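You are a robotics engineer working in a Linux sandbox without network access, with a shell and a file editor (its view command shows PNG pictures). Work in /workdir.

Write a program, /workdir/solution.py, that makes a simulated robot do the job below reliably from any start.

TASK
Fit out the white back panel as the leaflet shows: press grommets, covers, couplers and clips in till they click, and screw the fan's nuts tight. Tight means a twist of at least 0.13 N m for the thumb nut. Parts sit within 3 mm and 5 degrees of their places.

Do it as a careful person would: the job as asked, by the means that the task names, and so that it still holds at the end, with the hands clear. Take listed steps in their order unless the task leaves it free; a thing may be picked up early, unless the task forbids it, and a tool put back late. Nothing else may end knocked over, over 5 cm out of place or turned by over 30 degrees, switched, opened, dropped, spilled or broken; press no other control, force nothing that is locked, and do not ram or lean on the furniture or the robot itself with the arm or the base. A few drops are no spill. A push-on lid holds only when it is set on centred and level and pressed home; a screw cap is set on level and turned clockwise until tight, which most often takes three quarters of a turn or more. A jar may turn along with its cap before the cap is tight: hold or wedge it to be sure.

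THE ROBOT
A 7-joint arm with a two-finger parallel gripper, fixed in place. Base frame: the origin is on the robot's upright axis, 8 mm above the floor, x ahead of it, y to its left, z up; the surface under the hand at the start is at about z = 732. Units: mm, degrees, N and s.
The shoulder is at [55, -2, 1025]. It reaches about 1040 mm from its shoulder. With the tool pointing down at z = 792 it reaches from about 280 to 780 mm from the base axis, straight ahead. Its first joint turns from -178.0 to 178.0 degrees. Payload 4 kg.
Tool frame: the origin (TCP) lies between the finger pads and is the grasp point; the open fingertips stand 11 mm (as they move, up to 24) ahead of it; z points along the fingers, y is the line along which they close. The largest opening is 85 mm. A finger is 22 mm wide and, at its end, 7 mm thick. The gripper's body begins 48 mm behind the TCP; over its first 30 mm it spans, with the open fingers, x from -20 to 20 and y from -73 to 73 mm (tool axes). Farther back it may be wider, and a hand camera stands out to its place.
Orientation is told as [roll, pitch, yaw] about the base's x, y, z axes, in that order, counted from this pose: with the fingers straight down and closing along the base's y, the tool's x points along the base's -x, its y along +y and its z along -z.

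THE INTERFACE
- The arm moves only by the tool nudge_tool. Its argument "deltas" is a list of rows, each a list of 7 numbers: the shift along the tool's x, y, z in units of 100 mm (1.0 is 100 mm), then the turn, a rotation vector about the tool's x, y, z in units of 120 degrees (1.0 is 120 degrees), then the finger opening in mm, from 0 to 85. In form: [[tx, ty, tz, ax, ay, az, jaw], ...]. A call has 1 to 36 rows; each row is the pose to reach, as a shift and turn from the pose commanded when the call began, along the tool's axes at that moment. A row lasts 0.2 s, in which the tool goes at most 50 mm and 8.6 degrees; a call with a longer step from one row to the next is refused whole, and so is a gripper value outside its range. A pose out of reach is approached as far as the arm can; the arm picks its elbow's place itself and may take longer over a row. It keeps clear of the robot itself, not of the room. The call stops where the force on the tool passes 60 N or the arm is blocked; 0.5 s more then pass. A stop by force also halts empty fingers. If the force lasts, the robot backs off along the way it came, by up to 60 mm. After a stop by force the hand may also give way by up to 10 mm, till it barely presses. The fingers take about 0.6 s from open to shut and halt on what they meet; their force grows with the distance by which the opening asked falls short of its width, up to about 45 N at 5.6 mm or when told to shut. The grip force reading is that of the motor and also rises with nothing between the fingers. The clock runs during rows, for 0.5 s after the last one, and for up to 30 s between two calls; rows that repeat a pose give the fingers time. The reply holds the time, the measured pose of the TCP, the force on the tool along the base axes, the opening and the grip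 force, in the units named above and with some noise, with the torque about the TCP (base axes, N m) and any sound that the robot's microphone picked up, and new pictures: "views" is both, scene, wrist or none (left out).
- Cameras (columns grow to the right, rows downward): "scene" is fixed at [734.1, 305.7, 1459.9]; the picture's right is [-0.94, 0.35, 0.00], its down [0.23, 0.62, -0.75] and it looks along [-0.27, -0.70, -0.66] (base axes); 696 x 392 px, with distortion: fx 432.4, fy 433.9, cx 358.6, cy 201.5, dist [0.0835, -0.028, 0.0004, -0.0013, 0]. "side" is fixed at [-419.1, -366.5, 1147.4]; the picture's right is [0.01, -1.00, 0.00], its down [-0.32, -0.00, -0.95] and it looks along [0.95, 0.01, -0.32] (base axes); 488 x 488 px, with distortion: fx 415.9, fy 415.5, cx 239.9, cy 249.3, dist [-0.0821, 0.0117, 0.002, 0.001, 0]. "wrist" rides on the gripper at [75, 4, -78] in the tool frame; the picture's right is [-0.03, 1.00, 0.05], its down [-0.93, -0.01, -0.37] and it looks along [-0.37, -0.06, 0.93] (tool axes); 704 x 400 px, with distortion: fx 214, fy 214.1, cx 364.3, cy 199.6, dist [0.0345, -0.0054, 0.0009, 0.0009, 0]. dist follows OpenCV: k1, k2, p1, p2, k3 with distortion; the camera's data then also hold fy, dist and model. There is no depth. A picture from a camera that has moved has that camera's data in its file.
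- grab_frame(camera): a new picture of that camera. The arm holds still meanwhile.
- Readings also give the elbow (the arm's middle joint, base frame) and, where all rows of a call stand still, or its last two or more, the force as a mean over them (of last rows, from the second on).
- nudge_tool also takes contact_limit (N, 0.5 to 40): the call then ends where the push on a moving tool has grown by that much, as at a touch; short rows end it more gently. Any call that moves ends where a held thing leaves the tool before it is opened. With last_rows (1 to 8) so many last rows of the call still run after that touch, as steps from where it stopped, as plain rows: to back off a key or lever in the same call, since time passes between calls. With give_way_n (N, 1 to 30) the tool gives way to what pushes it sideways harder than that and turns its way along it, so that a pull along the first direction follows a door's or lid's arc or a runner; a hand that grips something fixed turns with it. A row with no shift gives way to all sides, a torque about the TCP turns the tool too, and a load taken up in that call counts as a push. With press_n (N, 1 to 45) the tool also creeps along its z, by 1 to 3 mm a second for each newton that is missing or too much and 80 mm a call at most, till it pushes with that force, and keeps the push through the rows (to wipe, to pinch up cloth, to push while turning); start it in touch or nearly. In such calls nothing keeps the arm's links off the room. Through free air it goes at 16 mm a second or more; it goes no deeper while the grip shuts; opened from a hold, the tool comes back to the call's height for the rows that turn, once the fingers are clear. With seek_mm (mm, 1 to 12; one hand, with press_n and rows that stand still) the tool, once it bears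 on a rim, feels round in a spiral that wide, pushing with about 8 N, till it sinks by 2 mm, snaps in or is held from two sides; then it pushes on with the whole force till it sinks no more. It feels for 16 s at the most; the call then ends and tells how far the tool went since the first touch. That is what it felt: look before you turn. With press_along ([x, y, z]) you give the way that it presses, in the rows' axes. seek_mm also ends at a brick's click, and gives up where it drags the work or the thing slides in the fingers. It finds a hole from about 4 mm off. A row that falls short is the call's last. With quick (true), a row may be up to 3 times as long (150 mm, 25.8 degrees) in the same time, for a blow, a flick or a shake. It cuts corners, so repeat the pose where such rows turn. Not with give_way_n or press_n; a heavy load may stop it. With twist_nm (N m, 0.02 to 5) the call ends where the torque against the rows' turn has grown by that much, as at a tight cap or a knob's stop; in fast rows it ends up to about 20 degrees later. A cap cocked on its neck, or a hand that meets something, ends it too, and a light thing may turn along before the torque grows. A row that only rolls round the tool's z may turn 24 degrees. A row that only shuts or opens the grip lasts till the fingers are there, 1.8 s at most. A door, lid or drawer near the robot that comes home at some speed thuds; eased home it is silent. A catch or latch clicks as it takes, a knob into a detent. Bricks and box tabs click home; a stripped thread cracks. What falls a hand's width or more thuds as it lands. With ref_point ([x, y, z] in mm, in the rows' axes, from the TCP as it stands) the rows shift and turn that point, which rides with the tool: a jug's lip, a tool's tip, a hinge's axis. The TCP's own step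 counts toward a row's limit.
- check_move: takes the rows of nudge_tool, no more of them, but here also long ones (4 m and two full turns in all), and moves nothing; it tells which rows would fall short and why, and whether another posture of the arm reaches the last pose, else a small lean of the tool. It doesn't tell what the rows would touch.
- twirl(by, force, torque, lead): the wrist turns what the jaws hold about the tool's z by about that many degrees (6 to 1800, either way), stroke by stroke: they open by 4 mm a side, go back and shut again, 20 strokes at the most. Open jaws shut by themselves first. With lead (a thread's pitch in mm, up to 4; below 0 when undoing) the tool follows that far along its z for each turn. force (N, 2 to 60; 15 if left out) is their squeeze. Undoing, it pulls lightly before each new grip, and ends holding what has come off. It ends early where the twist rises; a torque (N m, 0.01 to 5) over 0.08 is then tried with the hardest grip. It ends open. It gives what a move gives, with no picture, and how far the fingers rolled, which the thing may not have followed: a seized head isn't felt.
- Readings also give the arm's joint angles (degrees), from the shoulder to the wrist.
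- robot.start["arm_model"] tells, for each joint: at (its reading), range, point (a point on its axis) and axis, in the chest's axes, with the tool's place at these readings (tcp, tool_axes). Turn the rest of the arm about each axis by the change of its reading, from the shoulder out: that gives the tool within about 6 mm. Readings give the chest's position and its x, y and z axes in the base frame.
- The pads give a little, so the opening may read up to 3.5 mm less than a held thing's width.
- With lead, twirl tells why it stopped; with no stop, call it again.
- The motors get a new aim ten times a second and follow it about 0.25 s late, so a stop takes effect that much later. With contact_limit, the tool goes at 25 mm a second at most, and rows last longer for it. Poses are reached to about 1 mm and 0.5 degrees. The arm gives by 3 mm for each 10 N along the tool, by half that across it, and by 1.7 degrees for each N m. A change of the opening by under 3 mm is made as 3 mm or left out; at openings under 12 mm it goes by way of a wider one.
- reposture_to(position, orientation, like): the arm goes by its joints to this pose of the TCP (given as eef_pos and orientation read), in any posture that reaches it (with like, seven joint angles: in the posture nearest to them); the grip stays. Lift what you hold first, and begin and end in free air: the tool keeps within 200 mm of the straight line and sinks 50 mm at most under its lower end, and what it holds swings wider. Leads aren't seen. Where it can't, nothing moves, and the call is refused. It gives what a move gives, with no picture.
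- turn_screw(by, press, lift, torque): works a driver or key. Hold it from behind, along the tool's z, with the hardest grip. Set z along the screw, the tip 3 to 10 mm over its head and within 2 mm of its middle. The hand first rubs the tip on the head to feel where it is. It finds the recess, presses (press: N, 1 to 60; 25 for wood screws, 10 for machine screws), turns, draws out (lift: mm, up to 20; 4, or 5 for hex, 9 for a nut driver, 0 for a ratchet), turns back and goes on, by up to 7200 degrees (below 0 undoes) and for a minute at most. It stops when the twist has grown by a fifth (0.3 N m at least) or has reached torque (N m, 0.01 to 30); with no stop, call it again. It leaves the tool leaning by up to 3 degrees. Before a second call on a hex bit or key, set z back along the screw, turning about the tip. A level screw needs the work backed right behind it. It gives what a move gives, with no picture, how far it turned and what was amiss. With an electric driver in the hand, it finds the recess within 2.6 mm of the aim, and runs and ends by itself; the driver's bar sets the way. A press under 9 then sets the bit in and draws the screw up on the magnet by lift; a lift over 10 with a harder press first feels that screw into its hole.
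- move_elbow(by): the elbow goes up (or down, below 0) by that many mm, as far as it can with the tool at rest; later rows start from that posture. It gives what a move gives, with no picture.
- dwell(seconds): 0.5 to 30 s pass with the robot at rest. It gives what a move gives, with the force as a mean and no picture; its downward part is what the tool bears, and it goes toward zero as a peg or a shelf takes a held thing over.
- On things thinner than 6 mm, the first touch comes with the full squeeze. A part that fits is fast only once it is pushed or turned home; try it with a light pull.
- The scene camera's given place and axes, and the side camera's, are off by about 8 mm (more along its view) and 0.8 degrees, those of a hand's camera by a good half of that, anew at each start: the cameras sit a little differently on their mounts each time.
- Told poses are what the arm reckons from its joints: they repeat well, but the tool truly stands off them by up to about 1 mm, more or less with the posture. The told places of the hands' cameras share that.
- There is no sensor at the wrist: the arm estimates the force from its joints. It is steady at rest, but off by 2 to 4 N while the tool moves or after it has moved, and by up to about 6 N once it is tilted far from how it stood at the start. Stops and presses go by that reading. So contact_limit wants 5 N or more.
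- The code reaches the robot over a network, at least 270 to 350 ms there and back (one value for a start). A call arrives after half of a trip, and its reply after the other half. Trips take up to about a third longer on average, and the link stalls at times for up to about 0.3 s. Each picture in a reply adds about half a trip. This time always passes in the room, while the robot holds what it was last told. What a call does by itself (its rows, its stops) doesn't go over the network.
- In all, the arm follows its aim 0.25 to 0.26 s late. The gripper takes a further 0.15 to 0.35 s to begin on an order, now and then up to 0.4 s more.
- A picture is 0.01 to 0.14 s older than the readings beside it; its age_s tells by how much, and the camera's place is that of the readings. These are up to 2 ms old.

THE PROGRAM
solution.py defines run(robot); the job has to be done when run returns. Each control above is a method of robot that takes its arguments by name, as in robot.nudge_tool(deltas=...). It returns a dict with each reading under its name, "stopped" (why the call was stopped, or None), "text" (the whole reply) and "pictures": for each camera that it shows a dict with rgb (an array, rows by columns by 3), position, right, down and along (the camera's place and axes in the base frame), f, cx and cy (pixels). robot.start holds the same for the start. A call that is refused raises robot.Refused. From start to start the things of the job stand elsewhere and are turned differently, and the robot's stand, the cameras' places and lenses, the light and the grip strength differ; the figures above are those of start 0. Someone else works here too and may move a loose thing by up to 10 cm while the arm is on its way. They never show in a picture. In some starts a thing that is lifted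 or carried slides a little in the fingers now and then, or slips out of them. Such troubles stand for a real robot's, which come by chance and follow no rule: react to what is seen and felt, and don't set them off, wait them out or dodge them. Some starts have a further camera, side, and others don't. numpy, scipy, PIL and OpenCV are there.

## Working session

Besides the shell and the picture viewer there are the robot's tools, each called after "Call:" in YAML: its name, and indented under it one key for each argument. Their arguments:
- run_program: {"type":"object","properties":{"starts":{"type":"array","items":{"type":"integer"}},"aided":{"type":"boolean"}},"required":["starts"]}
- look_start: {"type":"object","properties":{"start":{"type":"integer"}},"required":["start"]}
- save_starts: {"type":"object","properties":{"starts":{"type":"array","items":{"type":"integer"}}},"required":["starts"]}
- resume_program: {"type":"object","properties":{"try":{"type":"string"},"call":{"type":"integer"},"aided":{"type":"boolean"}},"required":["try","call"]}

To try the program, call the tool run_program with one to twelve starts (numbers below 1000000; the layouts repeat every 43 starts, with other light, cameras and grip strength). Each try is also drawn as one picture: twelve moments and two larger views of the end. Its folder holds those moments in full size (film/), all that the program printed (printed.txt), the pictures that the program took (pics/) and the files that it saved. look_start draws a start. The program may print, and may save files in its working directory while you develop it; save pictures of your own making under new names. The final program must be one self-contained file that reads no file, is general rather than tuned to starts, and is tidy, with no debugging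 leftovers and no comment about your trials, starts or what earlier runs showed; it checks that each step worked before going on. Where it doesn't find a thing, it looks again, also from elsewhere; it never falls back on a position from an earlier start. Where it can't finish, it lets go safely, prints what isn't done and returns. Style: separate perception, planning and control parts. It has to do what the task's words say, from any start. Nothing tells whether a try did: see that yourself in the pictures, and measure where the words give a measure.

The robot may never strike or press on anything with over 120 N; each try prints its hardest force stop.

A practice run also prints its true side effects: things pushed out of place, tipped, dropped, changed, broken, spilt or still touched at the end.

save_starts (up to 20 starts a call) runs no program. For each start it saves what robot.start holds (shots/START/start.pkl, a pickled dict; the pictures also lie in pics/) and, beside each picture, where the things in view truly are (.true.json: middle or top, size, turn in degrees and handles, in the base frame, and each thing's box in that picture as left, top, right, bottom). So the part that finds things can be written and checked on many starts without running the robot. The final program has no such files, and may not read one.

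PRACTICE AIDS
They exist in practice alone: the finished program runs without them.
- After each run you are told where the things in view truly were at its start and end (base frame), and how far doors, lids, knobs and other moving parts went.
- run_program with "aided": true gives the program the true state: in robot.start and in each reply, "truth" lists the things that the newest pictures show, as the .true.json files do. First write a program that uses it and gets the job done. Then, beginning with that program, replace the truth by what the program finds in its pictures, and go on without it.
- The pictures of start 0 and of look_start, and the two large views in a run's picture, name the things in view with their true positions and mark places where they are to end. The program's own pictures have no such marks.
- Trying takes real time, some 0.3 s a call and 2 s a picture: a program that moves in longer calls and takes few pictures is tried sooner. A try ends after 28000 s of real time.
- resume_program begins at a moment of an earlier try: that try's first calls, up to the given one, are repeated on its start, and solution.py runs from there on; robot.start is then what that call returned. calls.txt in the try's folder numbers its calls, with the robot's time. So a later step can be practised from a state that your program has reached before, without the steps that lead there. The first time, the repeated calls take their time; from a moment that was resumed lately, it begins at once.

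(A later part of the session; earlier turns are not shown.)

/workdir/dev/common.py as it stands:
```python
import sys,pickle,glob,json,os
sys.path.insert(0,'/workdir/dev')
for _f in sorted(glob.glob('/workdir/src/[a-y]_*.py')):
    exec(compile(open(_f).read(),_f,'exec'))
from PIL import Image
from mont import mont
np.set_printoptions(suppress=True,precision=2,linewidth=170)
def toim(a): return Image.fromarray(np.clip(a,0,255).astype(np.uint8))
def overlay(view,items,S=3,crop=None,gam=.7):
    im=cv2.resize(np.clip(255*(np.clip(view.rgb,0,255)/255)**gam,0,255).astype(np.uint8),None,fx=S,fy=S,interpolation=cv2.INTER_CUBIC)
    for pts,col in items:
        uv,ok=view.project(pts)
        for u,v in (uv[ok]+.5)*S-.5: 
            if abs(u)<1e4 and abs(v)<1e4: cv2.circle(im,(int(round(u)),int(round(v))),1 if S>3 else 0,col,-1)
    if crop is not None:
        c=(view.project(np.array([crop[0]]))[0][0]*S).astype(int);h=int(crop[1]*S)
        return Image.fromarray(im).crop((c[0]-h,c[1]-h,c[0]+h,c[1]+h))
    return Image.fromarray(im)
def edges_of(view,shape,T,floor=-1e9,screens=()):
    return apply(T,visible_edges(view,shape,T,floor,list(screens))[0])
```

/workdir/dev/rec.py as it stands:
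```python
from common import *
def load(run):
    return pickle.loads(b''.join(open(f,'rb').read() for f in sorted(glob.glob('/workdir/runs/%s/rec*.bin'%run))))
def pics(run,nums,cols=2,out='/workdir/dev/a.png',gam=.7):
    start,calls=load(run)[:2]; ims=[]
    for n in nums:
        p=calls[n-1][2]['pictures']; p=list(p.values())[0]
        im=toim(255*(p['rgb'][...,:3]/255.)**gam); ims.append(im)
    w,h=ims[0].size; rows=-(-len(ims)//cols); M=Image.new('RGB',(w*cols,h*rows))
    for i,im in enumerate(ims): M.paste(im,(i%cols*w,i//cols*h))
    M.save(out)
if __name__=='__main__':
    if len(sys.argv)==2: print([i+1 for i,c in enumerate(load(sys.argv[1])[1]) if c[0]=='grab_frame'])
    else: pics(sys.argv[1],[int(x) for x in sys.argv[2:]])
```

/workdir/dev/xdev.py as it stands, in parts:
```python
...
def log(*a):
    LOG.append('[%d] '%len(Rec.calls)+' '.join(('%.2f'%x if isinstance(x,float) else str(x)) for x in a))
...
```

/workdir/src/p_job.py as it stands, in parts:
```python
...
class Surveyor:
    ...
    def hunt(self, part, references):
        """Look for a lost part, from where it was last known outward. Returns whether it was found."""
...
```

Call:
run_program:
  starts: [9,10,12,13,30,201,202,203,204,205,206,207]

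```text
start 9: the program ran to its end; ended at 1334 s after 422 calls; force stops 0; side effects: none; picture: runs/013_start9/film.png
truly, at the start (base frame, mm): cooling fan middle [231.0, -740.0, 754.0], turned -152.0 degrees; fan guard middle [166.0, -801.0, 751.0], turned -142.0 degrees; large grommet middle [673.0, -364.0, 745.0], turned -140.0 degrees; small grommet middle [607.0, -419.0, 745.0], turned -140.0 degrees; large grommet cover middle [618.0, -299.0, 748.0], turned -140.0 degrees; small grommet cover middle [552.0, -354.0, 748.0], turned -140.0 degrees; aerial coupler middle [582.0, -237.0, 749.0], turned -140.0 degrees; network coupler middle [540.0, -273.0, 747.0], turned -140.0 degrees; video coupler middle [497.0, -309.0, 747.0], turned -140.0 degrees; cable clip middle [146.0, -604.0, 750.0], turned -140.0 degrees; cable clip middle [104.0, -639.0, 750.0], turned -140.0 degrees; cable clip middle [62.0, -674.0, 750.0], turned -140.0 degrees; thumb nut middle [170.0, -711.0, 753.0], turned 141.0 degrees; thumb nut middle [128.0, -694.0, 753.0], turned -26.0 degrees; edge pull middle [-166.0, -792.0, 753.0], turned -140.0 degrees
truly, at the end (base frame, mm): cooling fan middle [334.0, -602.0, 766.0], turned -140.0 degrees; fan guard middle [334.0, -603.0, 778.0], turned -140.0 degrees; large grommet middle [478.0, -486.0, 757.0], turned -155.0 degrees; small grommet middle [416.0, -537.0, 757.0], turned 175.0 degrees; large grommet cover middle [478.0, -486.0, 768.0], turned -153.0 degrees; small grommet cover middle [416.0, -537.0, 768.0], turned -155.0 degrees; aerial coupler middle [444.0, -422.0, 761.0], turned -170.0 degrees; network coupler middle [405.0, -454.0, 759.0], turned -140.0 degrees; video coupler middle [365.0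, -488.0, 759.0], turned -140.0 degrees; cable clip middle [257.0, -573.0, 762.0], turned -140.0 degrees; cable clip middle [291.0, -544.0, 762.0], turned -140.0 degrees; cable clip middle [326.0, -515.0, 762.0], turned -140.0 degrees; thumb nut middle [331.0, -631.0, 789.0], turned 117.0 degrees; thumb nut middle [336.0, -574.0, 789.0], turned -28.0 degrees; leaflet middle [467.0, -724.0, 863.0], turned -140.0 degrees; back panel middle [383.0, -529.0, 770.0], turned -140.0 degrees
All parts are fitted.

start 10: the program ran to its end; ended at 1642 s after 524 calls; force stops 0; side effects: none; picture: runs/013_start10/film.png
truly, at the start (base frame, mm): cooling fan middle [314.0, -542.0, 763.0], turned -140.0 degrees; fan guard middle [254.0, -586.0, 760.0], turned -132.0 degrees; large grommet middle [642.0, -64.0, 754.0], turned -125.0 degrees; small grommet middle [593.0, -135.0, 754.0], turned -125.0 degrees; large grommet cover middle [572.0, -16.0, 757.0], turned -125.0 degrees; small grommet cover middle [523.0, -87.0, 757.0], turned -125.0 degrees; aerial coupler middle [522.0, 34.0, 758.0], turned -125.0 degrees; network coupler middle [490.0, -11.0, 756.0], turned -125.0 degrees; video coupler middle [458.0, -57.0, 756.0], turned -125.0 degrees; cable clip middle [197.0, -435.0, 759.0], turned -125.0 degrees; cable clip middle [166.0, -480.0, 759.0], turned -125.0 degrees; cable clip middle [134.0, -525.0, 759.0], turned -125.0 degrees; thumb nut middle [264.0, -506.0, 762.0], turned -33.0 degrees; thumb nut middle [191.0, -549.0, 762.0], turned -126.0 degrees; back panel middle [406.0, -300.0, 779.0], turned -125.0 degrees; leaflet middle [580.0, -431.0, 872.0], turned -128.0 degrees
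truly, at the end (base frame, mm): cooling fan middle [377.0, -384.0, 775.0], turned -125.0 degrees; fan guard middle [377.0, -385.0, 787.0], turned 55.0 degrees; large grommet middle [486.0, -234.0, 766.0], turned -154.0 degrees; small grommet middle [440.0, -300.0, 766.0], turned -67.0 degrees; large grommet cover middle [486.0, -234.0, 777.0], turned -155.0 degrees; small grommet cover middle [440.0, -300.0, 777.0], turned -155.0 degrees; aerial coupler middle [436.0, -181.0, 770.0], turned -155.0 degrees; network coupler middle [408.0, -222.0, 768.0], turned -125.0 degrees; video coupler middle [378.0, -266.0, 768.0], turned -125.0 degrees; cable clip middle [296.0, -376.0, 771.0], turned -125.0 degrees; cable clip middle [347.0, -302.0, 771.0], turned -125.0 degrees; cable clip middle [322.0, -339.0, 771.0], turned -125.0 degrees; thumb nut middle [373.0, -356.0, 798.0], turned -43.0 degrees; thumb nut middle [383.0, -412.0, 798.0], turned -125.0 degrees; back panel middle [406.0, -300.0, 779.0], turned -125.0 degrees; leaflet middle [580.0, -431.0, 872.0], turned -128.0 degrees
small grommet: it has turned in the fingers
guard: stopped in row 20: the held thing left the tool; the commanded pose is now the measured one
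All parts are fitted.

start 12: the program ran to its end; ended at 1318 s after 419 calls; force stops 0; side effects: none; picture: runs/013_start12/film.png
truly, at the start (base frame, mm): cooling fan middle [253.0, -618.0, 754.0], turned -137.0 degrees; fan guard middle [172.0, -674.0, 751.0], turned 49.0 degrees; large grommet middle [673.0, -233.0, 745.0], turned -137.0 degrees; small grommet middle [610.0, -291.0, 745.0], turned -137.0 degrees; large grommet cover middle [616.0, -170.0, 748.0], turned -137.0 degrees; small grommet cover middle [552.0, -228.0, 748.0], turned -137.0 degrees; aerial coupler middle [577.0, -110.0, 749.0], turned -137.0 degrees; network coupler middle [536.0, -148.0, 747.0], turned -137.0 degrees; video coupler middle [495.0, -186.0, 747.0], turned -137.0 degrees; cable clip middle [157.0, -496.0, 750.0], turned -137.0 degrees; cable clip middle [117.0, -533.0, 750.0], turned -137.0 degrees; cable clip middle [76.0, -571.0, 750.0], turned -137.0 degrees; thumb nut middle [178.0, -581.0, 753.0], turned 10.0 degrees; thumb nut middle [120.0, -601.0, 753.0], turned 23.0 degrees; back panel middle [391.0, -410.0, 770.0], turned -137.0 degrees; leaflet middle [635.0, -520.0, 863.0], turned -137.0 degrees
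truly, at the end (base frame, mm): cooling fan middle [346.0, -486.0, 766.0], turned -138.0 degrees; fan guard middle [346.0, -486.0, 778.0], turned 42.0 degrees; large grommet middle [484.0, -363.0, 757.0], turned -167.0 degrees; small grommet middle [425.0, -417.0, 757.0], turned -152.0 degrees; large grommet cover middle [484.0, -363.0, 768.0], turned -168.0 degrees; small grommet cover middle [425.0, -417.0, 768.0], turned -151.0 degrees; aerial coupler middle [447.0, -300.0, 761.0], turned -152.0 degrees; network coupler middle [410.0, -334.0, 759.0], turned -137.0 degrees; video coupler middle [371.0, -370.0, 759.0], turned -137.0 degrees; cable clip middle [267.0, -460.0, 762.0], turned -137.0 degrees; cable clip middle [333.0, -399.0, 762.0], turned -137.0 degrees; cable clip middle [300.0, -429.0, 762.0], turned -137.0 degrees; thumb nut middle [344.0, -514.0, 789.0], turned 9.0 degrees; thumb nut middle [346.0, -457.0, 789.0], turned 14.0 degrees; back panel middle [391.0, -410.0, 770.0], turned -137.0 degrees; leaflet middle [635.0, -520.0, 863.0], turned -137.0 degrees
All parts are fitted.

start 13: the program ran to its end; ended at 1310 s after 429 calls; force stops 0; side effects: none; picture: runs/013_start13/film.png
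truly, at the start (base frame, mm): cooling fan middle [220.0, -663.0, 767.0], turned -134.0 degrees; fan guard middle [177.0, -740.0, 764.0], turned -131.0 degrees; large grommet middle [652.0, -275.0, 759.0], turned -136.0 degrees; small grommet middle [590.0, -335.0, 759.0], turned -136.0 degrees; large grommet cover middle [593.0, -214.0, 762.0], turned -136.0 degrees; small grommet cover middle [531.0, -274.0, 762.0], turned -136.0 degrees; aerial coupler middle [554.0, -155.0, 763.0], turned -136.0 degrees; network coupler middle [514.0, -193.0, 760.0], turned -136.0 degrees; video coupler middle [474.0, -232.0, 760.0], turned -136.0 degrees; cable clip middle [143.0, -550.0, 763.0], turned -136.0 degrees; cable clip middle [103.0, -589.0, 763.0], turned -136.0 degrees; cable clip middle [64.0, -627.0, 763.0], turned -136.0 degrees; thumb nut middle [164.0, -613.0, 766.0], turned -159.0 degrees; thumb nut middle [126.0, -656.0, 766.0], turned 25.0 degrees; back panel middle [374.0, -459.0, 783.0], turned -136.0 degrees; leaflet middle [501.0, -723.0, 877.0], turned -148.0 degrees
truly, at the end (base frame, mm): cooling fan middle [330.0, -536.0, 779.0], turned -136.0 degrees; fan guard middle [330.0, -536.0, 791.0], turned -136.0 degrees; large grommet middle [466.0, -410.0, 771.0], turned -152.0 degrees; small grommet middle [408.0, -466.0, 771.0], turned -152.0 degrees; large grommet cover middle [466.0, -410.0, 782.0], turned -166.0 degrees; small grommet cover middle [408.0, -466.0, 782.0], turned -150.0 degrees; aerial coupler middle [427.0, -349.0, 775.0], turned -167.0 degrees; network coupler middle [391.0, -383.0, 772.0], turned -136.0 degrees; video coupler middle [353.0, -420.0, 772.0], turned -136.0 degrees; cable clip middle [251.0, -512.0, 775.0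], turned -136.0 degrees; cable clip middle [284.0, -481.0, 775.0], turned -136.0 degrees; cable clip middle [316.0, -450.0, 775.0], turned -135.0 degrees; thumb nut middle [329.0, -565.0, 802.0], turned -160.0 degrees; thumb nut middle [331.0, -508.0, 802.0], turned 16.0 degrees; back panel middle [374.0, -459.0, 783.0], turned -136.0 degrees; leaflet middle [501.0, -723.0, 877.0], turned -148.0 degrees
nut 1: something has been moved
All parts are fitted.

start 30: the program ran to its end; ended at 1846 s after 592 calls; force stops 0; side effects: none; picture: runs/013_start30/film.png
truly, at the start (base frame, mm): cooling fan middle [229.0, -720.0, 755.0], turned -142.0 degrees; fan guard middle [171.0, -761.0, 752.0], turned -149.0 degrees; large grommet middle [682.0, -377.0, 747.0], turned -144.0 degrees; small grommet middle [613.0, -428.0, 747.0], turned -144.0 degrees; large grommet cover middle [632.0, -309.0, 750.0], turned -144.0 degrees; small grommet cover middle [562.0, -360.0, 750.0], turned -144.0 degrees; aerial coupler middle [600.0, -245.0, 751.0], turned -144.0 degrees; network coupler middle [556.0, -278.0, 748.0], turned -144.0 degrees; video coupler middle [510.0, -311.0, 748.0], turned -144.0 degrees; cable clip middle [140.0, -582.0, 751.0], turned -144.0 degrees; cable clip middle [96.0, -615.0, 751.0], turned -144.0 degrees; cable clip middle [51.0, -647.0, 751.0], turned -144.0 degrees; thumb nut middle [136.0, -699.0, 754.0], turned 142.0 degrees; thumb nut middle [184.0, -647.0, 754.0], turned -141.0 degrees; edge pull middle [-184.0, -749.0, 754.0], turned -144.0 degrees; drawer side middle [-25.0, -821.0, 767.0], turned -144.0 degrees
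truly, at the end (base frame, mm): cooling fan middle [329.0, -593.0, 767.0], turned -144.0 degrees; fan guard middle [329.0, -593.0, 779.0], turned -143.0 degrees; large grommet middle [480.0, -486.0, 759.0], turned -159.0 degrees; small grommet middle [415.0, -534.0, 759.0], turned -158.0 degrees; large grommet cover middle [480.0, -486.0, 770.0], turned -174.0 degrees; small grommet cover middle [415.0, -534.0, 770.0], turned -158.0 degrees; aerial coupler middle [450.0, -420.0, 763.0], turned -175.0 degrees; network coupler middle [410.0, -450.0, 760.0], turned -144.0 degrees; video coupler middle [367.0, -481.0, 760.0], turned -144.0 degrees; cable clip middle [254.0, -559.0, 763.0], turned -144.0 degrees; cable clip middle [327.0, -506.0, 763.0], turned -144.0 degrees; cable clip middle [290.0, -532.0, 763.0], turned -144.0 degrees; thumb nut middle [136.0, -699.0, 754.0], turned 142.0 degrees; thumb nut middle [184.0, -647.0, 754.0], turned -141.0 degrees; back panel middle [383.0, -523.0, 771.0], turned -144.0 degrees; leaflet middle [452.0, -814.0, 865.0], turned -141.0 degrees
guard: it left the fingers
guard: it can't be found
Not done: guard, nut 1, nut 2

start 201: the program ran to its end; ended at 1281 s after 422 calls; force stops 0; side effects: none; picture: runs/013_start201/film.png
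truly, at the start (base frame, mm): cooling fan middle [119.0, -610.0, 769.0], turned -153.0 degrees; fan guard middle [61.0, -642.0, 766.0], turned -61.0 degrees; large grommet middle [591.0, -287.0, 760.0], turned -146.0 degrees; small grommet middle [519.0, -335.0, 760.0], turned -146.0 degrees; large grommet cover middle [543.0, -217.0, 763.0], turned -146.0 degrees; small grommet cover middle [472.0, -265.0, 763.0], turned -146.0 degrees; aerial coupler middle [514.0, -152.0, 764.0], turned -146.0 degrees; network coupler middle [468.0, -183.0, 762.0], turned -146.0 degrees; video coupler middle [422.0, -214.0, 762.0], turned -146.0 degrees; cable clip middle [41.0, -471.0, 765.0], turned -146.0 degrees; cable clip middle [-4.0, -501.0, 765.0], turned -146.0 degrees; cable clip middle [-50.0, -532.0, 765.0], turned -146.0 degrees; thumb nut middle [89.0, -558.0, 768.0], turned 117.0 degrees; thumb nut middle [4.0, -604.0, 768.0], turned -96.0 degrees; drawer side middle [-133.0, -702.0, 781.0], turned -146.0 degrees; back panel middle [285.0, -421.0, 785.0], turned -146.0 degrees
truly, at the end (base frame, mm): cooling fan middle [229.0, -489.0, 781.0], turned -146.0 degrees; fan guard middle [229.0, -489.0, 793.0], turned -56.0 degrees; large grommet middle [384.0, -388.0, 772.0], turned -177.0 degrees; small grommet middle [317.0, -433.0, 772.0], turned -161.0 degrees; large grommet cover middle [384.0, -388.0, 783.0], turned -176.0 degrees; small grommet cover middle [317.0, -433.0, 783.0], turned -176.0 degrees; aerial coupler middle [357.0, -321.0, 776.0], turned -162.0 degrees; network coupler middle [315.0, -349.0, 774.0], turned -146.0 degrees; video coupler middle [271.0, -378.0, 774.0], turned -146.0 degrees; cable clip middle [155.0, -451.0, 777.0],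 turned -146.0 degrees; cable clip middle [192.0, -426.0, 777.0], turned -146.0 degrees; cable clip middle [230.0, -401.0, 777.0], turned -146.0 degrees; thumb nut middle [234.0, -461.0, 804.0], turned 100.0 degrees; thumb nut middle [223.0, -517.0, 804.0], turned -88.0 degrees; back panel middle [285.0, -421.0, 785.0], turned -146.0 degrees; leaflet middle [515.0, -599.0, 878.0], turned -147.0 degrees
All parts are fitted.

start 202: the program ran to its end; ended at 1452 s after 457 calls; force stops 0; side effects: none; picture: runs/013_start202/film.png
truly, at the start (base frame, mm): cooling fan middle [229.0, -720.0, 755.0], turned -142.0 degrees; fan guard middle [171.0, -761.0, 752.0], turned -149.0 degrees; large grommet middle [682.0, -377.0, 747.0], turned -144.0 degrees; small grommet middle [613.0, -428.0, 747.0], turned -144.0 degrees; large grommet cover middle [632.0, -309.0, 750.0], turned -144.0 degrees; small grommet cover middle [562.0, -360.0, 750.0], turned -144.0 degrees; aerial coupler middle [600.0, -245.0, 751.0], turned -144.0 degrees; network coupler middle [556.0, -278.0, 748.0], turned -144.0 degrees; video coupler middle [510.0, -311.0, 748.0], turned -144.0 degrees; cable clip middle [140.0, -582.0, 751.0], turned -144.0 degrees; cable clip middle [96.0, -615.0, 751.0], turned -144.0 degrees; cable clip middle [51.0, -647.0, 751.0], turned -144.0 degrees; thumb nut middle [136.0, -699.0, 754.0], turned 142.0 degrees; thumb nut middle [184.0, -647.0, 754.0], turned -141.0 degrees; back panel middle [382.0, -523.0, 771.0], turned -144.0 degrees
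truly, at the end (base frame, mm): cooling fan middle [327.0, -593.0, 767.0], turned -144.0 degrees; fan guard middle [328.0, -593.0, 779.0], turned -144.0 degrees; large grommet middle [479.0, -486.0, 759.0], turned -174.0 degrees; small grommet middle [414.0, -534.0, 759.0], turned -159.0 degrees; large grommet cover middle [479.0, -486.0, 770.0], turned -174.0 degrees; small grommet cover middle [414.0, -534.0, 770.0], turned -159.0 degrees; aerial coupler middle [449.0, -420.0, 763.0], turned -174.0 degrees; network coupler middle [409.0, -450.0, 760.0], turned -144.0 degrees; video coupler middle [366.0, -481.0, 760.0], turned -144.0 degrees; cable clip middle [253.0, -559.0, 763.0], turned -144.0 degrees; cable clip middle [325.0, -505.0, 763.0], turned 33.0 degrees; cable clip middle [289.0, -532.0, 763.0], turned -144.0 degrees; thumb nut middle [332.0, -565.0, 790.0], turned 134.0 degrees; thumb nut middle [323.0, -621.0, 790.0], turned -157.0 degrees; back panel middle [381.0, -523.0, 771.0], turned -144.0 degrees; leaflet middle [452.0, -814.0, 865.0], turned -141.0 degrees
clip 1: stopped in row 15: the held thing left the tool; the commanded pose is now the measured one
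All parts are fitted.

start 203: the program ran to its end; ended at 1357 s after 431 calls; force stops 0; side effects: none; picture: runs/013_start203/film.png
truly, at the start (base frame, mm): cooling fan middle [232.0, -642.0, 763.0], turned -123.0 degrees; fan guard middle [180.0, -700.0, 760.0], turned -116.0 degrees; large grommet middle [632.0, -207.0, 754.0], turned -133.0 degrees; small grommet middle [573.0, -270.0, 754.0], turned -133.0 degrees; large grommet cover middle [569.0, -149.0, 757.0], turned -133.0 degrees; small grommet cover middle [511.0, -212.0, 757.0], turned -133.0 degrees; aerial coupler middle [526.0, -93.0, 758.0], turned -133.0 degrees; network coupler middle [489.0, -133.0, 755.0], turned -133.0 degrees; video coupler middle [451.0, -174.0, 755.0], turned -133.0 degrees; cable clip middle [138.0, -510.0, 758.0], turned -133.0 degrees; cable clip middle [101.0, -551.0, 758.0], turned -133.0 degrees; cable clip middle [63.0, -591.0, 758.0], turned -133.0 degrees; thumb nut middle [139.0, -626.0, 762.0], turned 169.0 degrees; thumb nut middle [209.0, -573.0, 762.0], turned -106.0 degrees; edge pull middle [-148.0, -736.0, 762.0], turned -133.0 degrees; drawer side middle [21.0, -776.0, 774.0], turned -133.0 degrees
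truly, at the end (base frame, mm): cooling fan middle [325.0, -486.0, 775.0], turned -133.0 degrees; fan guard middle [326.0, -485.0, 787.0], turned -133.0 degrees; large grommet middle [453.0, -352.0, 766.0], turned -163.0 degrees; small grommet middle [399.0, -411.0, 766.0], turned -163.0 degrees; large grommet cover middle [453.0, -352.0, 777.0], turned -163.0 degrees; small grommet cover middle [399.0, -411.0, 777.0], turned -163.0 degrees; aerial coupler middle [412.0, -293.0, 770.0], turned -163.0 degrees; network coupler middle [377.0, -329.0, 767.0], turned -133.0 degrees; video coupler middle [341.0, -368.0, 767.0], turned -133.0 degrees; cable clip middle [245.0, -466.0, 770.0], turned -133.0 degrees; cable clip middle [276.0, -433.0, 770.0], turned -133.0 degrees; cable clip middle [306.0, -400.0, 770.0], turned -133.0 degrees; thumb nut middle [326.0, -514.0, 798.0], turned 167.0 degrees; thumb nut middle [324.0, -457.0, 798.0], turned -112.0 degrees; back panel middle [364.0, -406.0, 778.0], turned -133.0 degrees; leaflet middle [564.0, -569.0, 872.0], turned -143.0 degrees
guard: something has been moved
All parts are fitted.

start 204: the program ran to its end; ended at 1301 s after 421 calls; force stops 0; side effects: none; picture: runs/013_start204/film.png
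truly, at the start (base frame, mm): cooling fan middle [148.0, -636.0, 754.0], turned -131.0 degrees; fan guard middle [94.0, -689.0, 751.0], turned 100.0 degrees; large grommet middle [601.0, -271.0, 745.0], turned -139.0 degrees; small grommet middle [536.0, -327.0, 745.0], turned -139.0 degrees; large grommet cover middle [546.0, -206.0, 748.0], turned -139.0 degrees; small grommet cover middle [481.0, -263.0, 748.0], turned -139.0 degrees; aerial coupler middle [509.0, -145.0, 749.0], turned -139.0 degrees; network coupler middle [467.0, -181.0, 747.0], turned -139.0 degrees; video coupler middle [425.0, -218.0, 747.0], turned -139.0 degrees; cable clip middle [78.0, -518.0, 750.0], turned -139.0 degrees; cable clip middle [36.0, -554.0, 750.0], turned -139.0 degrees; cable clip middle [-5.0, -590.0, 750.0], turned -139.0 degrees; thumb nut middle [122.0, -582.0, 753.0], turned -41.0 degrees; thumb nut middle [19.0, -642.0, 753.0], turned -125.0 degrees; drawer side middle [-67.0, -770.0, 766.0], turned -139.0 degrees; edge pull middle [-232.0, -711.0, 753.0], turned -139.0 degrees
truly, at the end (base frame, mm): cooling fan middle [266.0, -515.0, 766.0], turned -139.0 degrees; fan guard middle [266.0, -515.0, 778.0], turned 131.0 degrees; large grommet middle [408.0, -396.0, 757.0], turned -154.0 degrees; small grommet middle [347.0, -448.0, 757.0], turned -170.0 degrees; large grommet cover middle [408.0, -396.0, 768.0], turned -170.0 degrees; small grommet cover middle [347.0, -448.0, 768.0], turned -169.0 degrees; aerial coupler middle [373.0, -333.0, 761.0], turned -169.0 degrees; network coupler middle [335.0, -365.0, 759.0], turned -139.0 degrees; video coupler middle [295.0, -400.0, 759.0], turned -139.0 degrees; cable clip middle [188.0, -487.0, 762.0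], turned -139.0 degrees; cable clip middle [257.0, -428.0, 762.0], turned -139.0 degrees; cable clip middle [222.0, -457.0, 762.0], turned -139.0 degrees; thumb nut middle [264.0, -543.0, 789.0], turned -53.0 degrees; thumb nut middle [268.0, -487.0, 789.0], turned -112.0 degrees; back panel middle [314.0, -440.0, 770.0], turned -139.0 degrees; leaflet middle [511.0, -620.0, 863.0], turned -144.0 degrees
All parts are fitted.

start 205: the program ran to its end; ended at 1331 s after 416 calls; force stops 0; side effects: none; picture: runs/013_start205/film.png
truly, at the start (base frame, mm): cooling fan middle [169.0, -553.0, 765.0], turned -145.0 degrees; fan guard middle [106.0, -597.0, 762.0], turned -53.0 degrees; large grommet middle [667.0, -247.0, 757.0], turned -146.0 degrees; small grommet middle [595.0, -295.0, 757.0], turned -146.0 degrees; large grommet cover middle [619.0, -177.0, 760.0], turned -146.0 degrees; small grommet cover middle [548.0, -224.0, 760.0], turned -146.0 degrees; aerial coupler middle [590.0, -112.0, 761.0], turned -146.0 degrees; network coupler middle [545.0, -142.0, 758.0], turned -146.0 degrees; video coupler middle [498.0, -173.0, 758.0], turned -146.0 degrees; cable clip middle [117.0, -429.0, 761.0], turned -146.0 degrees; cable clip middle [71.0, -459.0, 761.0], turned -146.0 degrees; cable clip middle [25.0, -490.0, 761.0], turned -146.0 degrees; thumb nut middle [148.0, -479.0, 764.0], turned -131.0 degrees; thumb nut middle [97.0, -487.0, 764.0], turned 135.0 degrees; back panel middle [361.0, -380.0, 781.0], turned -146.0 degrees; leaflet middle [490.0, -584.0, 875.0], turned -158.0 degrees
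truly, at the end (base frame, mm): cooling fan middle [304.0, -447.0, 777.0], turned -147.0 degrees; fan guard middle [304.0, -447.0, 789.0], turned -56.0 degrees; large grommet middle [459.0, -347.0, 769.0], turned -162.0 degrees; small grommet middle [393.0, -391.0, 769.0], turned -176.0 degrees; large grommet cover middle [459.0, -347.0, 780.0], turned -176.0 degrees; small grommet cover middle [393.0, -391.0, 780.0], turned -177.0 degrees; aerial coupler middle [432.0, -280.0, 773.0], turned -176.0 degrees; network coupler middle [391.0, -307.0, 770.0], turned -146.0 degrees; video coupler middle [347.0, -337.0, 770.0], turned -146.0 degrees; cable clip middle [268.0, -385.0, 773.0], turned -146.0 degrees; cable clip middle [305.0, -360.0, 773.0], turned -146.0 degrees; cable clip middle [230.0, -410.0, 773.0], turned -146.0 degrees; thumb nut middle [298.0, -475.0, 800.0], turned -117.0 degrees; thumb nut middle [309.0, -420.0, 800.0], turned 148.0 degrees; back panel middle [361.0, -379.0, 781.0], turned -146.0 degrees; leaflet middle [490.0, -584.0, 875.0], turned -158.0 degrees
All parts are fitted.

start 206: the program ran to its end; ended at 1550 s after 502 calls; force stops 0; side effects: none; picture: runs/013_start206/film.png
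truly, at the start (base frame, mm): cooling fan middle [438.0, -505.0, 762.0], turned -112.0 degrees; fan guard middle [392.0, -570.0, 759.0], turned -107.0 degrees; large grommet middle [749.0, -17.0, 753.0], turned -121.0 degrees; small grommet middle [704.0, -91.0, 753.0], turned -121.0 degrees; large grommet cover middle [676.0, 26.0, 756.0], turned -121.0 degrees; small grommet cover middle [632.0, -47.0, 756.0], turned -121.0 degrees; aerial coupler middle [622.0, 73.0, 757.0], turned -121.0 degrees; network coupler middle [594.0, 26.0, 755.0], turned -121.0 degrees; video coupler middle [565.0, -23.0, 755.0], turned -121.0 degrees; cable clip middle [329.0, -416.0, 758.0], turned -121.0 degrees; cable clip middle [301.0, -463.0, 758.0], turned -121.0 degrees; cable clip middle [272.0, -511.0, 758.0], turned -121.0 degrees; thumb nut middle [377.0, -490.0, 761.0], turned -126.0 degrees; thumb nut middle [376.0, -429.0, 761.0], turned -142.0 degrees; edge pull middle [95.0, -696.0, 761.0], turned -121.0 degrees; drawer side middle [270.0, -700.0, 774.0], turned -121.0 degrees
truly, at the end (base frame, mm): cooling fan middle [506.0, -354.0, 774.0], turned -121.0 degrees; fan guard middle [507.0, -353.0, 786.0], turned -121.0 degrees; large grommet middle [604.0, -196.0, 765.0], turned -137.0 degrees; small grommet middle [563.0, -265.0, 765.0], turned -150.0 degrees; large grommet cover middle [604.0, -196.0, 776.0], turned -136.0 degrees; small grommet cover middle [563.0, -265.0, 776.0], turned -150.0 degrees; aerial coupler middle [551.0, -147.0, 769.0], turned -151.0 degrees; network coupler middle [525.0, -189.0, 767.0], turned -121.0 degrees; video coupler middle [498.0, -235.0, 767.0], turned -121.0 degrees; cable clip middle [447.0, -312.0, 770.0], turned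 -121.0 degrees; cable clip middle [470.0, -273.0, 770.0], turned -121.0 degrees; cable clip middle [424.0, -350.0, 770.0], turned -121.0 degrees; thumb nut middle [500.0, -326.0, 797.0], turned -115.0 degrees; thumb nut middle [513.0, -381.0, 797.0], turned -144.0 degrees; back panel middle [529.0, -267.0, 778.0], turned -121.0 degrees; leaflet middle [788.0, -401.0, 871.0], turned -119.0 degrees
All parts are fitted.

start 207: the program ran to its end; ended at 1353 s after 416 calls; force stops 0; side effects: none; picture: runs/013_start207/film.png
truly, at the start (base frame, mm): cooling fan middle [354.0, -563.0, 768.0], turned -138.0 degrees; fan guard middle [313.0, -622.0, 765.0], turned -132.0 degrees; large grommet middle [712.0, -99.0, 759.0], turned -128.0 degrees; small grommet middle [659.0, -166.0, 759.0], turned -128.0 degrees; large grommet cover middle [645.0, -46.0, 762.0], turned -128.0 degrees; small grommet cover middle [592.0, -114.0, 762.0], turned -128.0 degrees; aerial coupler middle [597.0, 7.0, 763.0], turned -128.0 degrees; network coupler middle [563.0, -37.0, 761.0], turned -128.0 degrees; video coupler middle [529.0, -81.0, 761.0], turned -128.0 degrees; cable clip middle [245.0, -441.0, 764.0], turned -128.0 degrees; cable clip middle [211.0, -485.0, 764.0], turned -128.0 degrees; cable clip middle [177.0, -528.0, 764.0], turned -128.0 degrees; thumb nut middle [241.0, -576.0, 767.0], turned -66.0 degrees; thumb nut middle [303.0, -524.0, 767.0], turned 130.0 degrees; back panel middle [462.0, -319.0, 784.0], turned -128.0 degrees; drawer side middle [150.0, -716.0, 780.0], turned -128.0 degrees
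truly, at the end (base frame, mm): cooling fan middle [429.0, -401.0, 780.0], turned -128.0 degrees; fan guard middle [429.0, -401.0, 792.0], turned -128.0 degrees; large grommet middle [546.0, -258.0, 771.0], turned -144.0 degrees; small grommet middle [496.0, -321.0, 771.0], turned -159.0 degrees; large grommet cover middle [546.0, -258.0, 782.0], turned -143.0 degrees; small grommet cover middle [496.0, -321.0, 782.0], turned -158.0 degrees; aerial coupler middle [500.0, -202.0, 775.0], turned -158.0 degrees; network coupler middle [469.0, -242.0, 773.0], turned -128.0 degrees; video coupler middle [436.0, -283.0, 773.0], turned -128.0 degrees; cable clip middle [348.0, -388.0, 776.0], turned -128.0 degrees; cable clip middle [403.0, -318.0, 776.0], turned -128.0 degrees; cable clip middle [376.0, -353.0, 776.0], turned -128.0 degrees; thumb nut middle [426.0, -373.0, 803.0], turned -39.0 degrees; thumb nut middle [432.0, -430.0, 803.0], turned 124.0 degrees; back panel middle [462.0, -319.0, 784.0], turned -128.0 degrees; leaflet middle [714.0, -391.0, 877.0], turned -134.0 degrees
All parts are fitted.
```

```bash
cd /workdir
cat > dev/ev.sh <<'EOF'
#!/bin/bash
# events of a run
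for d in /workdir/runs/$1_start*; do echo "== ${d##*_}"; grep -E "survey.*'|hunt.* 0\.[2-9]|SETBACK|review|LEFT|HEARD|REFUSED|CRASH|stage|press 45|SABO" $d/log.txt | sed 's/np.float64//g; s/stopped in row//' | cut -c1-${2:-150}; done
EOF
chmod +x dev/ev.sh; dev/ev.sh 013
```

```text
== start10
[59] SETBACK small grommet it has turned in the fingers [-21.0, 27.6, 43.3, 90.0, 179.7] 36.40 [-38.3, 39.7, -0.2, 96.7, 0.3, 43.8, 3.1]
[70]   hunt small grommet [0.9, -159.3, -20.0] 3 0.98 [1.0, -159.2, -17.1, 152.4, 0.0]
[342] LEFT  20: the held thing left the tool; t
[342] SETBACK guard  20: the held thing left the tool; the commanded pose is [123.8, 27.1, 67.6, 88.8, 179.8] 27.20 [-58.9, 40.6, -6.9, 89.5, 5.6, 50.
[361]   hunt guard [0.0, -160.0, -20.0] 3 0.15 [329.1, 26.5, 0.9, 106.9, 17.8]
[402]   hunt guard [-270.0, -20.0, -4.0] 3 0.04 [-11.1, -170.3, 0.6, 107.1, 99.0]
[408]   hunt guard [270.0, 110.0, -20.0] 3 0.76 [173.3, 45.9, -0.1, -143.0, 142.7]
[414]   hunt guard [170.6, 45.9, -3.7] 3 0.81 [173.1, 45.6, -0.8, 115.4, 142.5]
[414] pick guard stage tilt 78  cost 12.0
[431]   hunt guard [0.9, -159.9, -20.0] 3 0.93 [-12.3, -153.3, -28.1, -25.1, 0.0]
== start12
[46] LEFT  5: the held thing left the tool; th
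[270]   hunt clip 3 [229.3, -95.5, -4.0] 3 0.47 [229.9, -95.3, -11.3, 179.7, 0.0]
[276]   hunt clip 3 [229.9, -95.3, -8.3] 3 0.50 [229.8, -95.2, -12.0, -0.4, 0.0]
== start13
[349]   review nut 1 1 0.21
[349] SETBACK nut 1 something has been moved [316.2, -31.5, 38.1, 44.7, 179.7] 26.90 [-85.3, 60.1, -2.1, 51.4, 1.8, 68.2, -7.8]
[356]   hunt nut 1 [315.9, -30.7, -4.0] 3 0.78 [315.3, -26.9, -12.0, 106.1, 0.0]
== start201
[207]   press 45 h=-1.0 [-0.77 -0.09] [-6.17  9.33 43.94] 0.00 snap None
== start202
[48] LEFT  5: the held thing left the tool; th
[215]   press 45 h=-1.0 [ 0.54 -0.38] [-8.89 11.21 43.64] 0.00 snap None
[230] LEFT  15: the held thing left the tool; t
[230] SETBACK clip 1  15: the held thing left the tool; the commanded pose is [139.7, -66.5, 44.5, 90.4, 179.8] 0.00 [-75.2, 49.8, -4.3, 76.0, 4.3, 54
[243]   hunt clip 1 [270.0, -20.0, -4.0] 3 0.78 [212.1, -145.6, -21.2, -114.4, 90.2]
[249]   hunt clip 1 [209.1, -145.5, -21.2] 3 0.80 [212.7, -146.1, -20.9, 45.0, 88.6]
== start203
[203]   press 45 h=-0.2 [-0.08 -0.73] [-6.99  9.46 43.85] 0.00 snap None
[312]   review nut 2 2 0.55
[314]   review nut 2 1 0.03
[314] SETBACK guard something has been moved [341.4, 61.3, 29.8, 106.3, 172.7] 59.20 [-84.9, 66.6, -5.2, 40.1, -1.6, 69.6, 57.0]
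[321]   hunt guard [340.3, 63.9, -4.0] 3 0.73 [340.3, 64.2, -11.9, 16.6, 0.0]
[327]   hunt nut 2 [314.1, -16.3, -4.0] 3 0.93 [258.2, 25.6, -11.5, 133.0, 0.0]
[333]   hunt nut 2 [258.2, 25.6, -5.0] 3 0.91 [258.1, 25.6, -11.6, -137.1, 0.0]
== start204
[47] LEFT  5: the held thing left the tool; th
== start205
[212]   press 45 h=-1.0 [-0.08 -0.93] [-8.36  6.98 43.71] 0.00 snap None
== start206
[201]   press 45 h=-1.1 [-0.22 -0.39] [-11.18   6.91  43.73] 0.00 snap None
[317]   review nut 1 2 0.02
[384]   hunt nut 1 [-270.0, -160.0, -20.0] 3 0.25 [-147.8, -273.9, -13.6, -1.0, 132.4]
[397]   hunt nut 1 [268.9, -16.3, -4.0] 3 0.94 [251.2, 41.9, -10.9, -119.1, 0.0]
[404]   hunt nut 1 [251.2, 41.9, -4.4] 3 0.91 [251.0, 42.0, -11.5, 150.9, 0.0]
== start207
== start30
[334] LEFT  5: the held thing left the tool; th
[334] SETBACK guard it left the fingers [84.7, 19.3, 62.3, 89.9, 166.8] 38.70 [-70.4, 49.2, -5.6, 75.2, 1.5, 43.0, 12.5]
[441]   hunt guard [-270.0, -160.0, -20.0] 3 0.09 [-124.3, -90.1, 7.0, 0.2, 97.9]
[589] SETBACK guard it can't be found [-183.1, 74.7, 30.2, 106.8, 159.9] 85.20 [-51.0, 55.6, -14.2, 72.0, 15.9, 34.1, -3.6]
== start9
```

```bash
cd /workdir && sed -n '/confirm guard/,+16p' runs/013_start30/log.txt | cut -c1-190; echo; sed -n '/confirm guard/,+30p' runs/013_start10/log.txt | cut -c1-170; echo; sed -n '/review nut 1/,+14p' runs/013_start206/log.txt | cut -c1-120; python3 dev/rec.py 013_start30 | tr -d ' ' | cut -c150-330;  python3 dev/rec.py 013_start10 | tr -d ' ' | cut -c150-400
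```

```text
[321] confirm guard [311.2, 67.2, -12.0, -4.8, 0.0] 0.92
[321] pick guard goal  cost 4.5
[323]   straddle [311.2, 67.2, -12.0, -4.8, 0.0] yaw/lean 122 13 hover 0.95 [-0.29 -0.18 -0.31] [-85.5, 70.5, -5.2, 33.3, -0.9, 64.5, 26.2]
[326]   shut 50.10 50 [ 0.46 -0.04  0.43] [-2.21 -0.98 -2.61]
[329]   inhand 0.93 [ 0.13 -0.05 -0.8 ] [ 0.31 -0.44  0.1 ] [-69.8, 49.0, -5.3, 74.2, 1.9, 44.6, 11.8]
[329]   panel 1.00 [-0.53  0.23 -0.06] [-0.    0.04  0.03]
[334] LEFT stopped in row 5: the held thing left the tool; th
[334] SETBACK guard it left the fingers [84.7, 19.3, 62.3, 89.9, 166.8] 38.70 [-70.4, 49.2, -5.6, 75.2, 1.5, 43.0, 12.5]
[336]   set down [0.4, -159.9, -28.3, 45.1, 0.1] 0.00 [-1.2 -0.3 -2. ]
[346]   hunt guard [0.4, -159.9, -20.0] 3 -0.23 
[352]   hunt guard [0.0, -160.0, -20.0] 3 -0.23 
[358]   hunt guard [0.0, -20.0, 8.0] 3 -0.23 
[365]   hunt guard [270.0, -160.0, -20.0] 3 0.01 [3.6, -175.7, -1.6, 2.3, 111.7]
[371]   hunt guard [0.0, 110.0, -20.0] 3 0.17 [306.2, 86.2, -1.9, 130.5, 17.6]
[378]   hunt guard [-270.0, -160.0, -20.0] 3 -0.23 
[384]   hunt guard [270.0, -20.0, -4.0] 3 -0.00 
[390]   hunt guard [-270.0, -20.0, -4.0] 3 -0.14 

[332] confirm guard [322.6, 37.8, -12.1, -7.0, 0.0] 0.89
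[332] pick guard goal  cost 2.7
[334]   straddle [322.6, 37.8, -12.1, -7.0, 0.0] yaw/lean 138 0 hover 0.97 [-0.19  0.26 -0.27] [-74.2, 55.4, -4.8, 65.2, 4.4, 59.4, 27.4]
[340]   shut 50.00 50 [-0.06  0.52  0.56] [-0.84 -0.8   0.38]
[342] LEFT stopped in row 20: the held thing left the tool; t
[342] SETBACK guard stopped in row 20: the held thing left the tool; the commanded pose is [123.8, 27.1, 67.6, 88.8, 179.8] 27.20 [-58.9, 40.6, -6.9, 89.5, 5.6, 50.3, 14.
[344]   set down [0.0, -160.1, -28.7, 59.5, 0.1] 0.00 [-1.  -0.7 -0.3]
[354]   hunt guard [0.0, -160.1, -20.0] 3 0.10 [328.2, 21.7, 1.1, 108.7, 17.7]
[361]   hunt guard [0.0, -160.0, -20.0] 3 0.15 [329.1, 26.5, 0.9, 106.9, 17.8]
[368]   hunt guard [-0.0, -20.0, 8.0] 3 -0.23 
[376]   hunt guard [270.0, -160.0, -20.0] 3 -0.13 
[384]   hunt guard [-270.0, -160.0, -20.0] 3 -0.23 
[390]   hunt guard [-0.0, 110.0, -20.0] 3 -0.01 
[396]   hunt guard [270.0, -20.0, -4.0] 3 -0.04 
[402]   hunt guard [-270.0, -20.0, -4.0] 3 0.04 [-11.1, -170.3, 0.6, 107.1, 99.0]
[408]   hunt guard [270.0, 110.0, -20.0] 3 0.76 [173.3, 45.9, -0.1, -143.0, 142.7]
[414]   hunt guard [170.6, 45.9, -3.7] 3 0.81 [173.1, 45.6, -0.8, 115.4, 142.5]
[414] pick guard stage tilt 78  cost 12.0
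[416]   straddle [173.1, 45.6, -0.8, 115.4, 142.5] yaw/lean 81 36 hover 0.96 [ 0.12 -0.14 -0.19] [-34.4, 36.5, 21.3, 127.3, -17.9, -18.8, -38.7]
[419]   shut 50.00 50 [-0.43 -0.41 -0.18] [-1.04 -0.76 -2.42]
[422]   set down [0.9, -159.9, -3.3, -114.3, 78.1] 50.00 [-1.5 -0.3 -1.4]
[431]   hunt guard [0.9, -159.9, -20.0] 3 0.93 [-12.3, -153.3, -28.1, -25.1, 0.0]
[431] pick guard goal  cost 4.7
[433]   straddle [-12.3, -153.3, -28.1, -115.1, 0.0] yaw/lean 120 -7 hover 0.99 [-0.35  0.57 -0.19] [-47.2, 32.5, -4.5, 125.7, 1.0, 28.5, -17.4]
[436]   shut 50.00 50 [ 0.1   0.45 -0.16] [-0.51 -0.44 -0.74]
[439]   inhand 0.89 [0.05 0.3  0.38] [-0.15  0.23 -0.13] [-64.2, 41.7, -29.5, 94.5, 34.1, 51.7, 74.0]
[439]   panel 1.00 [ 0.02  0.28 -0.21] [ 0.01  0.01 -0.04]
[445]   touch h=-0.5 [-0.01 -0.86] [-1.1  0.2  2.6]
[449]   rest h=0.1 14.00 lean 0 [-0.08 -0.1 ] [-1.3  0.1 -0.1]
[454] confirm nut 1 [250.9, 0.7, -11.7, -0.0, 0.0] 0.95
[454] pick nut 1 goal  cost 0.8

[317]   review nut 1 2 0.02
[324]   hunt nut 1 [268.9, -16.3, -4.0] 3 -0.03 
[330]   hunt nut 1 [270.0, -20.0, -4.0] 3 -0.11 
[337]   hunt nut 1 [270.0, 110.0, -20.0] 3 -0.14 
[344]   hunt nut 1 [270.0, -160.0, -20.0] 3 -0.03 
[350]   hunt nut 1 [-0.0, -20.0, 8.0] 3 0.03 [260.4, -8.3, 0.0, 35.2, 120.0]
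[356]   hunt nut 1 [0.0, 110.0, -20.0] 3 0.05 [264.3, -15.5, 4.7, -117.5, 156.9]
[364]   hunt nut 1 [0.0, -160.0, -20.0] 3 0.04 [272.8, -9.1, 1.3, -176.5, 105.0]
[371]   hunt nut 1 [-270.0, -20.0, -4.0] 3 0.00 [278.5, -18.7, -14.9, 120.9, 0.0]
[377]   hunt nut 1 [-270.0, 110.0, -20.0] 3 0.00 [278.5, -18.7, -14.9, 120.9, 0.0]
[384]   hunt nut 1 [-270.0, -160.0, -20.0] 3 0.25 [-147.8, -273.9, -13.6, -1.0, 132.4]
[391]   hunt nut 1 [-147.9, -269.1, -18.0] 3 0.04 [270.2, -6.4, -1.5, -51.3, 105.0]
[397]   hunt nut 1 [268.9, -16.3, -4.0] 3 0.94 [251.2, 41.9, -10.9, -119.1, 0.0]
[404]   hunt nut 1 [251.2, 41.9, -4.4] 3 0.91 [251.0, 42.0, -11.5, 150.9, 0.0]
[404] pick guard goal  cost 2.8
5,247,253,270,272,274,280,295,297,299,306,319,321,323,329,342,344,346,348,350,352,354,356,358,361,363,365,367,369,371,373,375,378,380,382,384,386,388,390,392,394,396,398,400,402,404
28,231,240,257,259,261,267,283,285,287,293,308,310,312,320,330,332,334,350,352,354,357,359,361,364,366,368,371,374,376,379,382,384,386,388,390,392,394,396,398,400,402,404,406,408,410,412,414,416,427,429,431,433,439,452,454,456,464,474,489,491,493,500,
```

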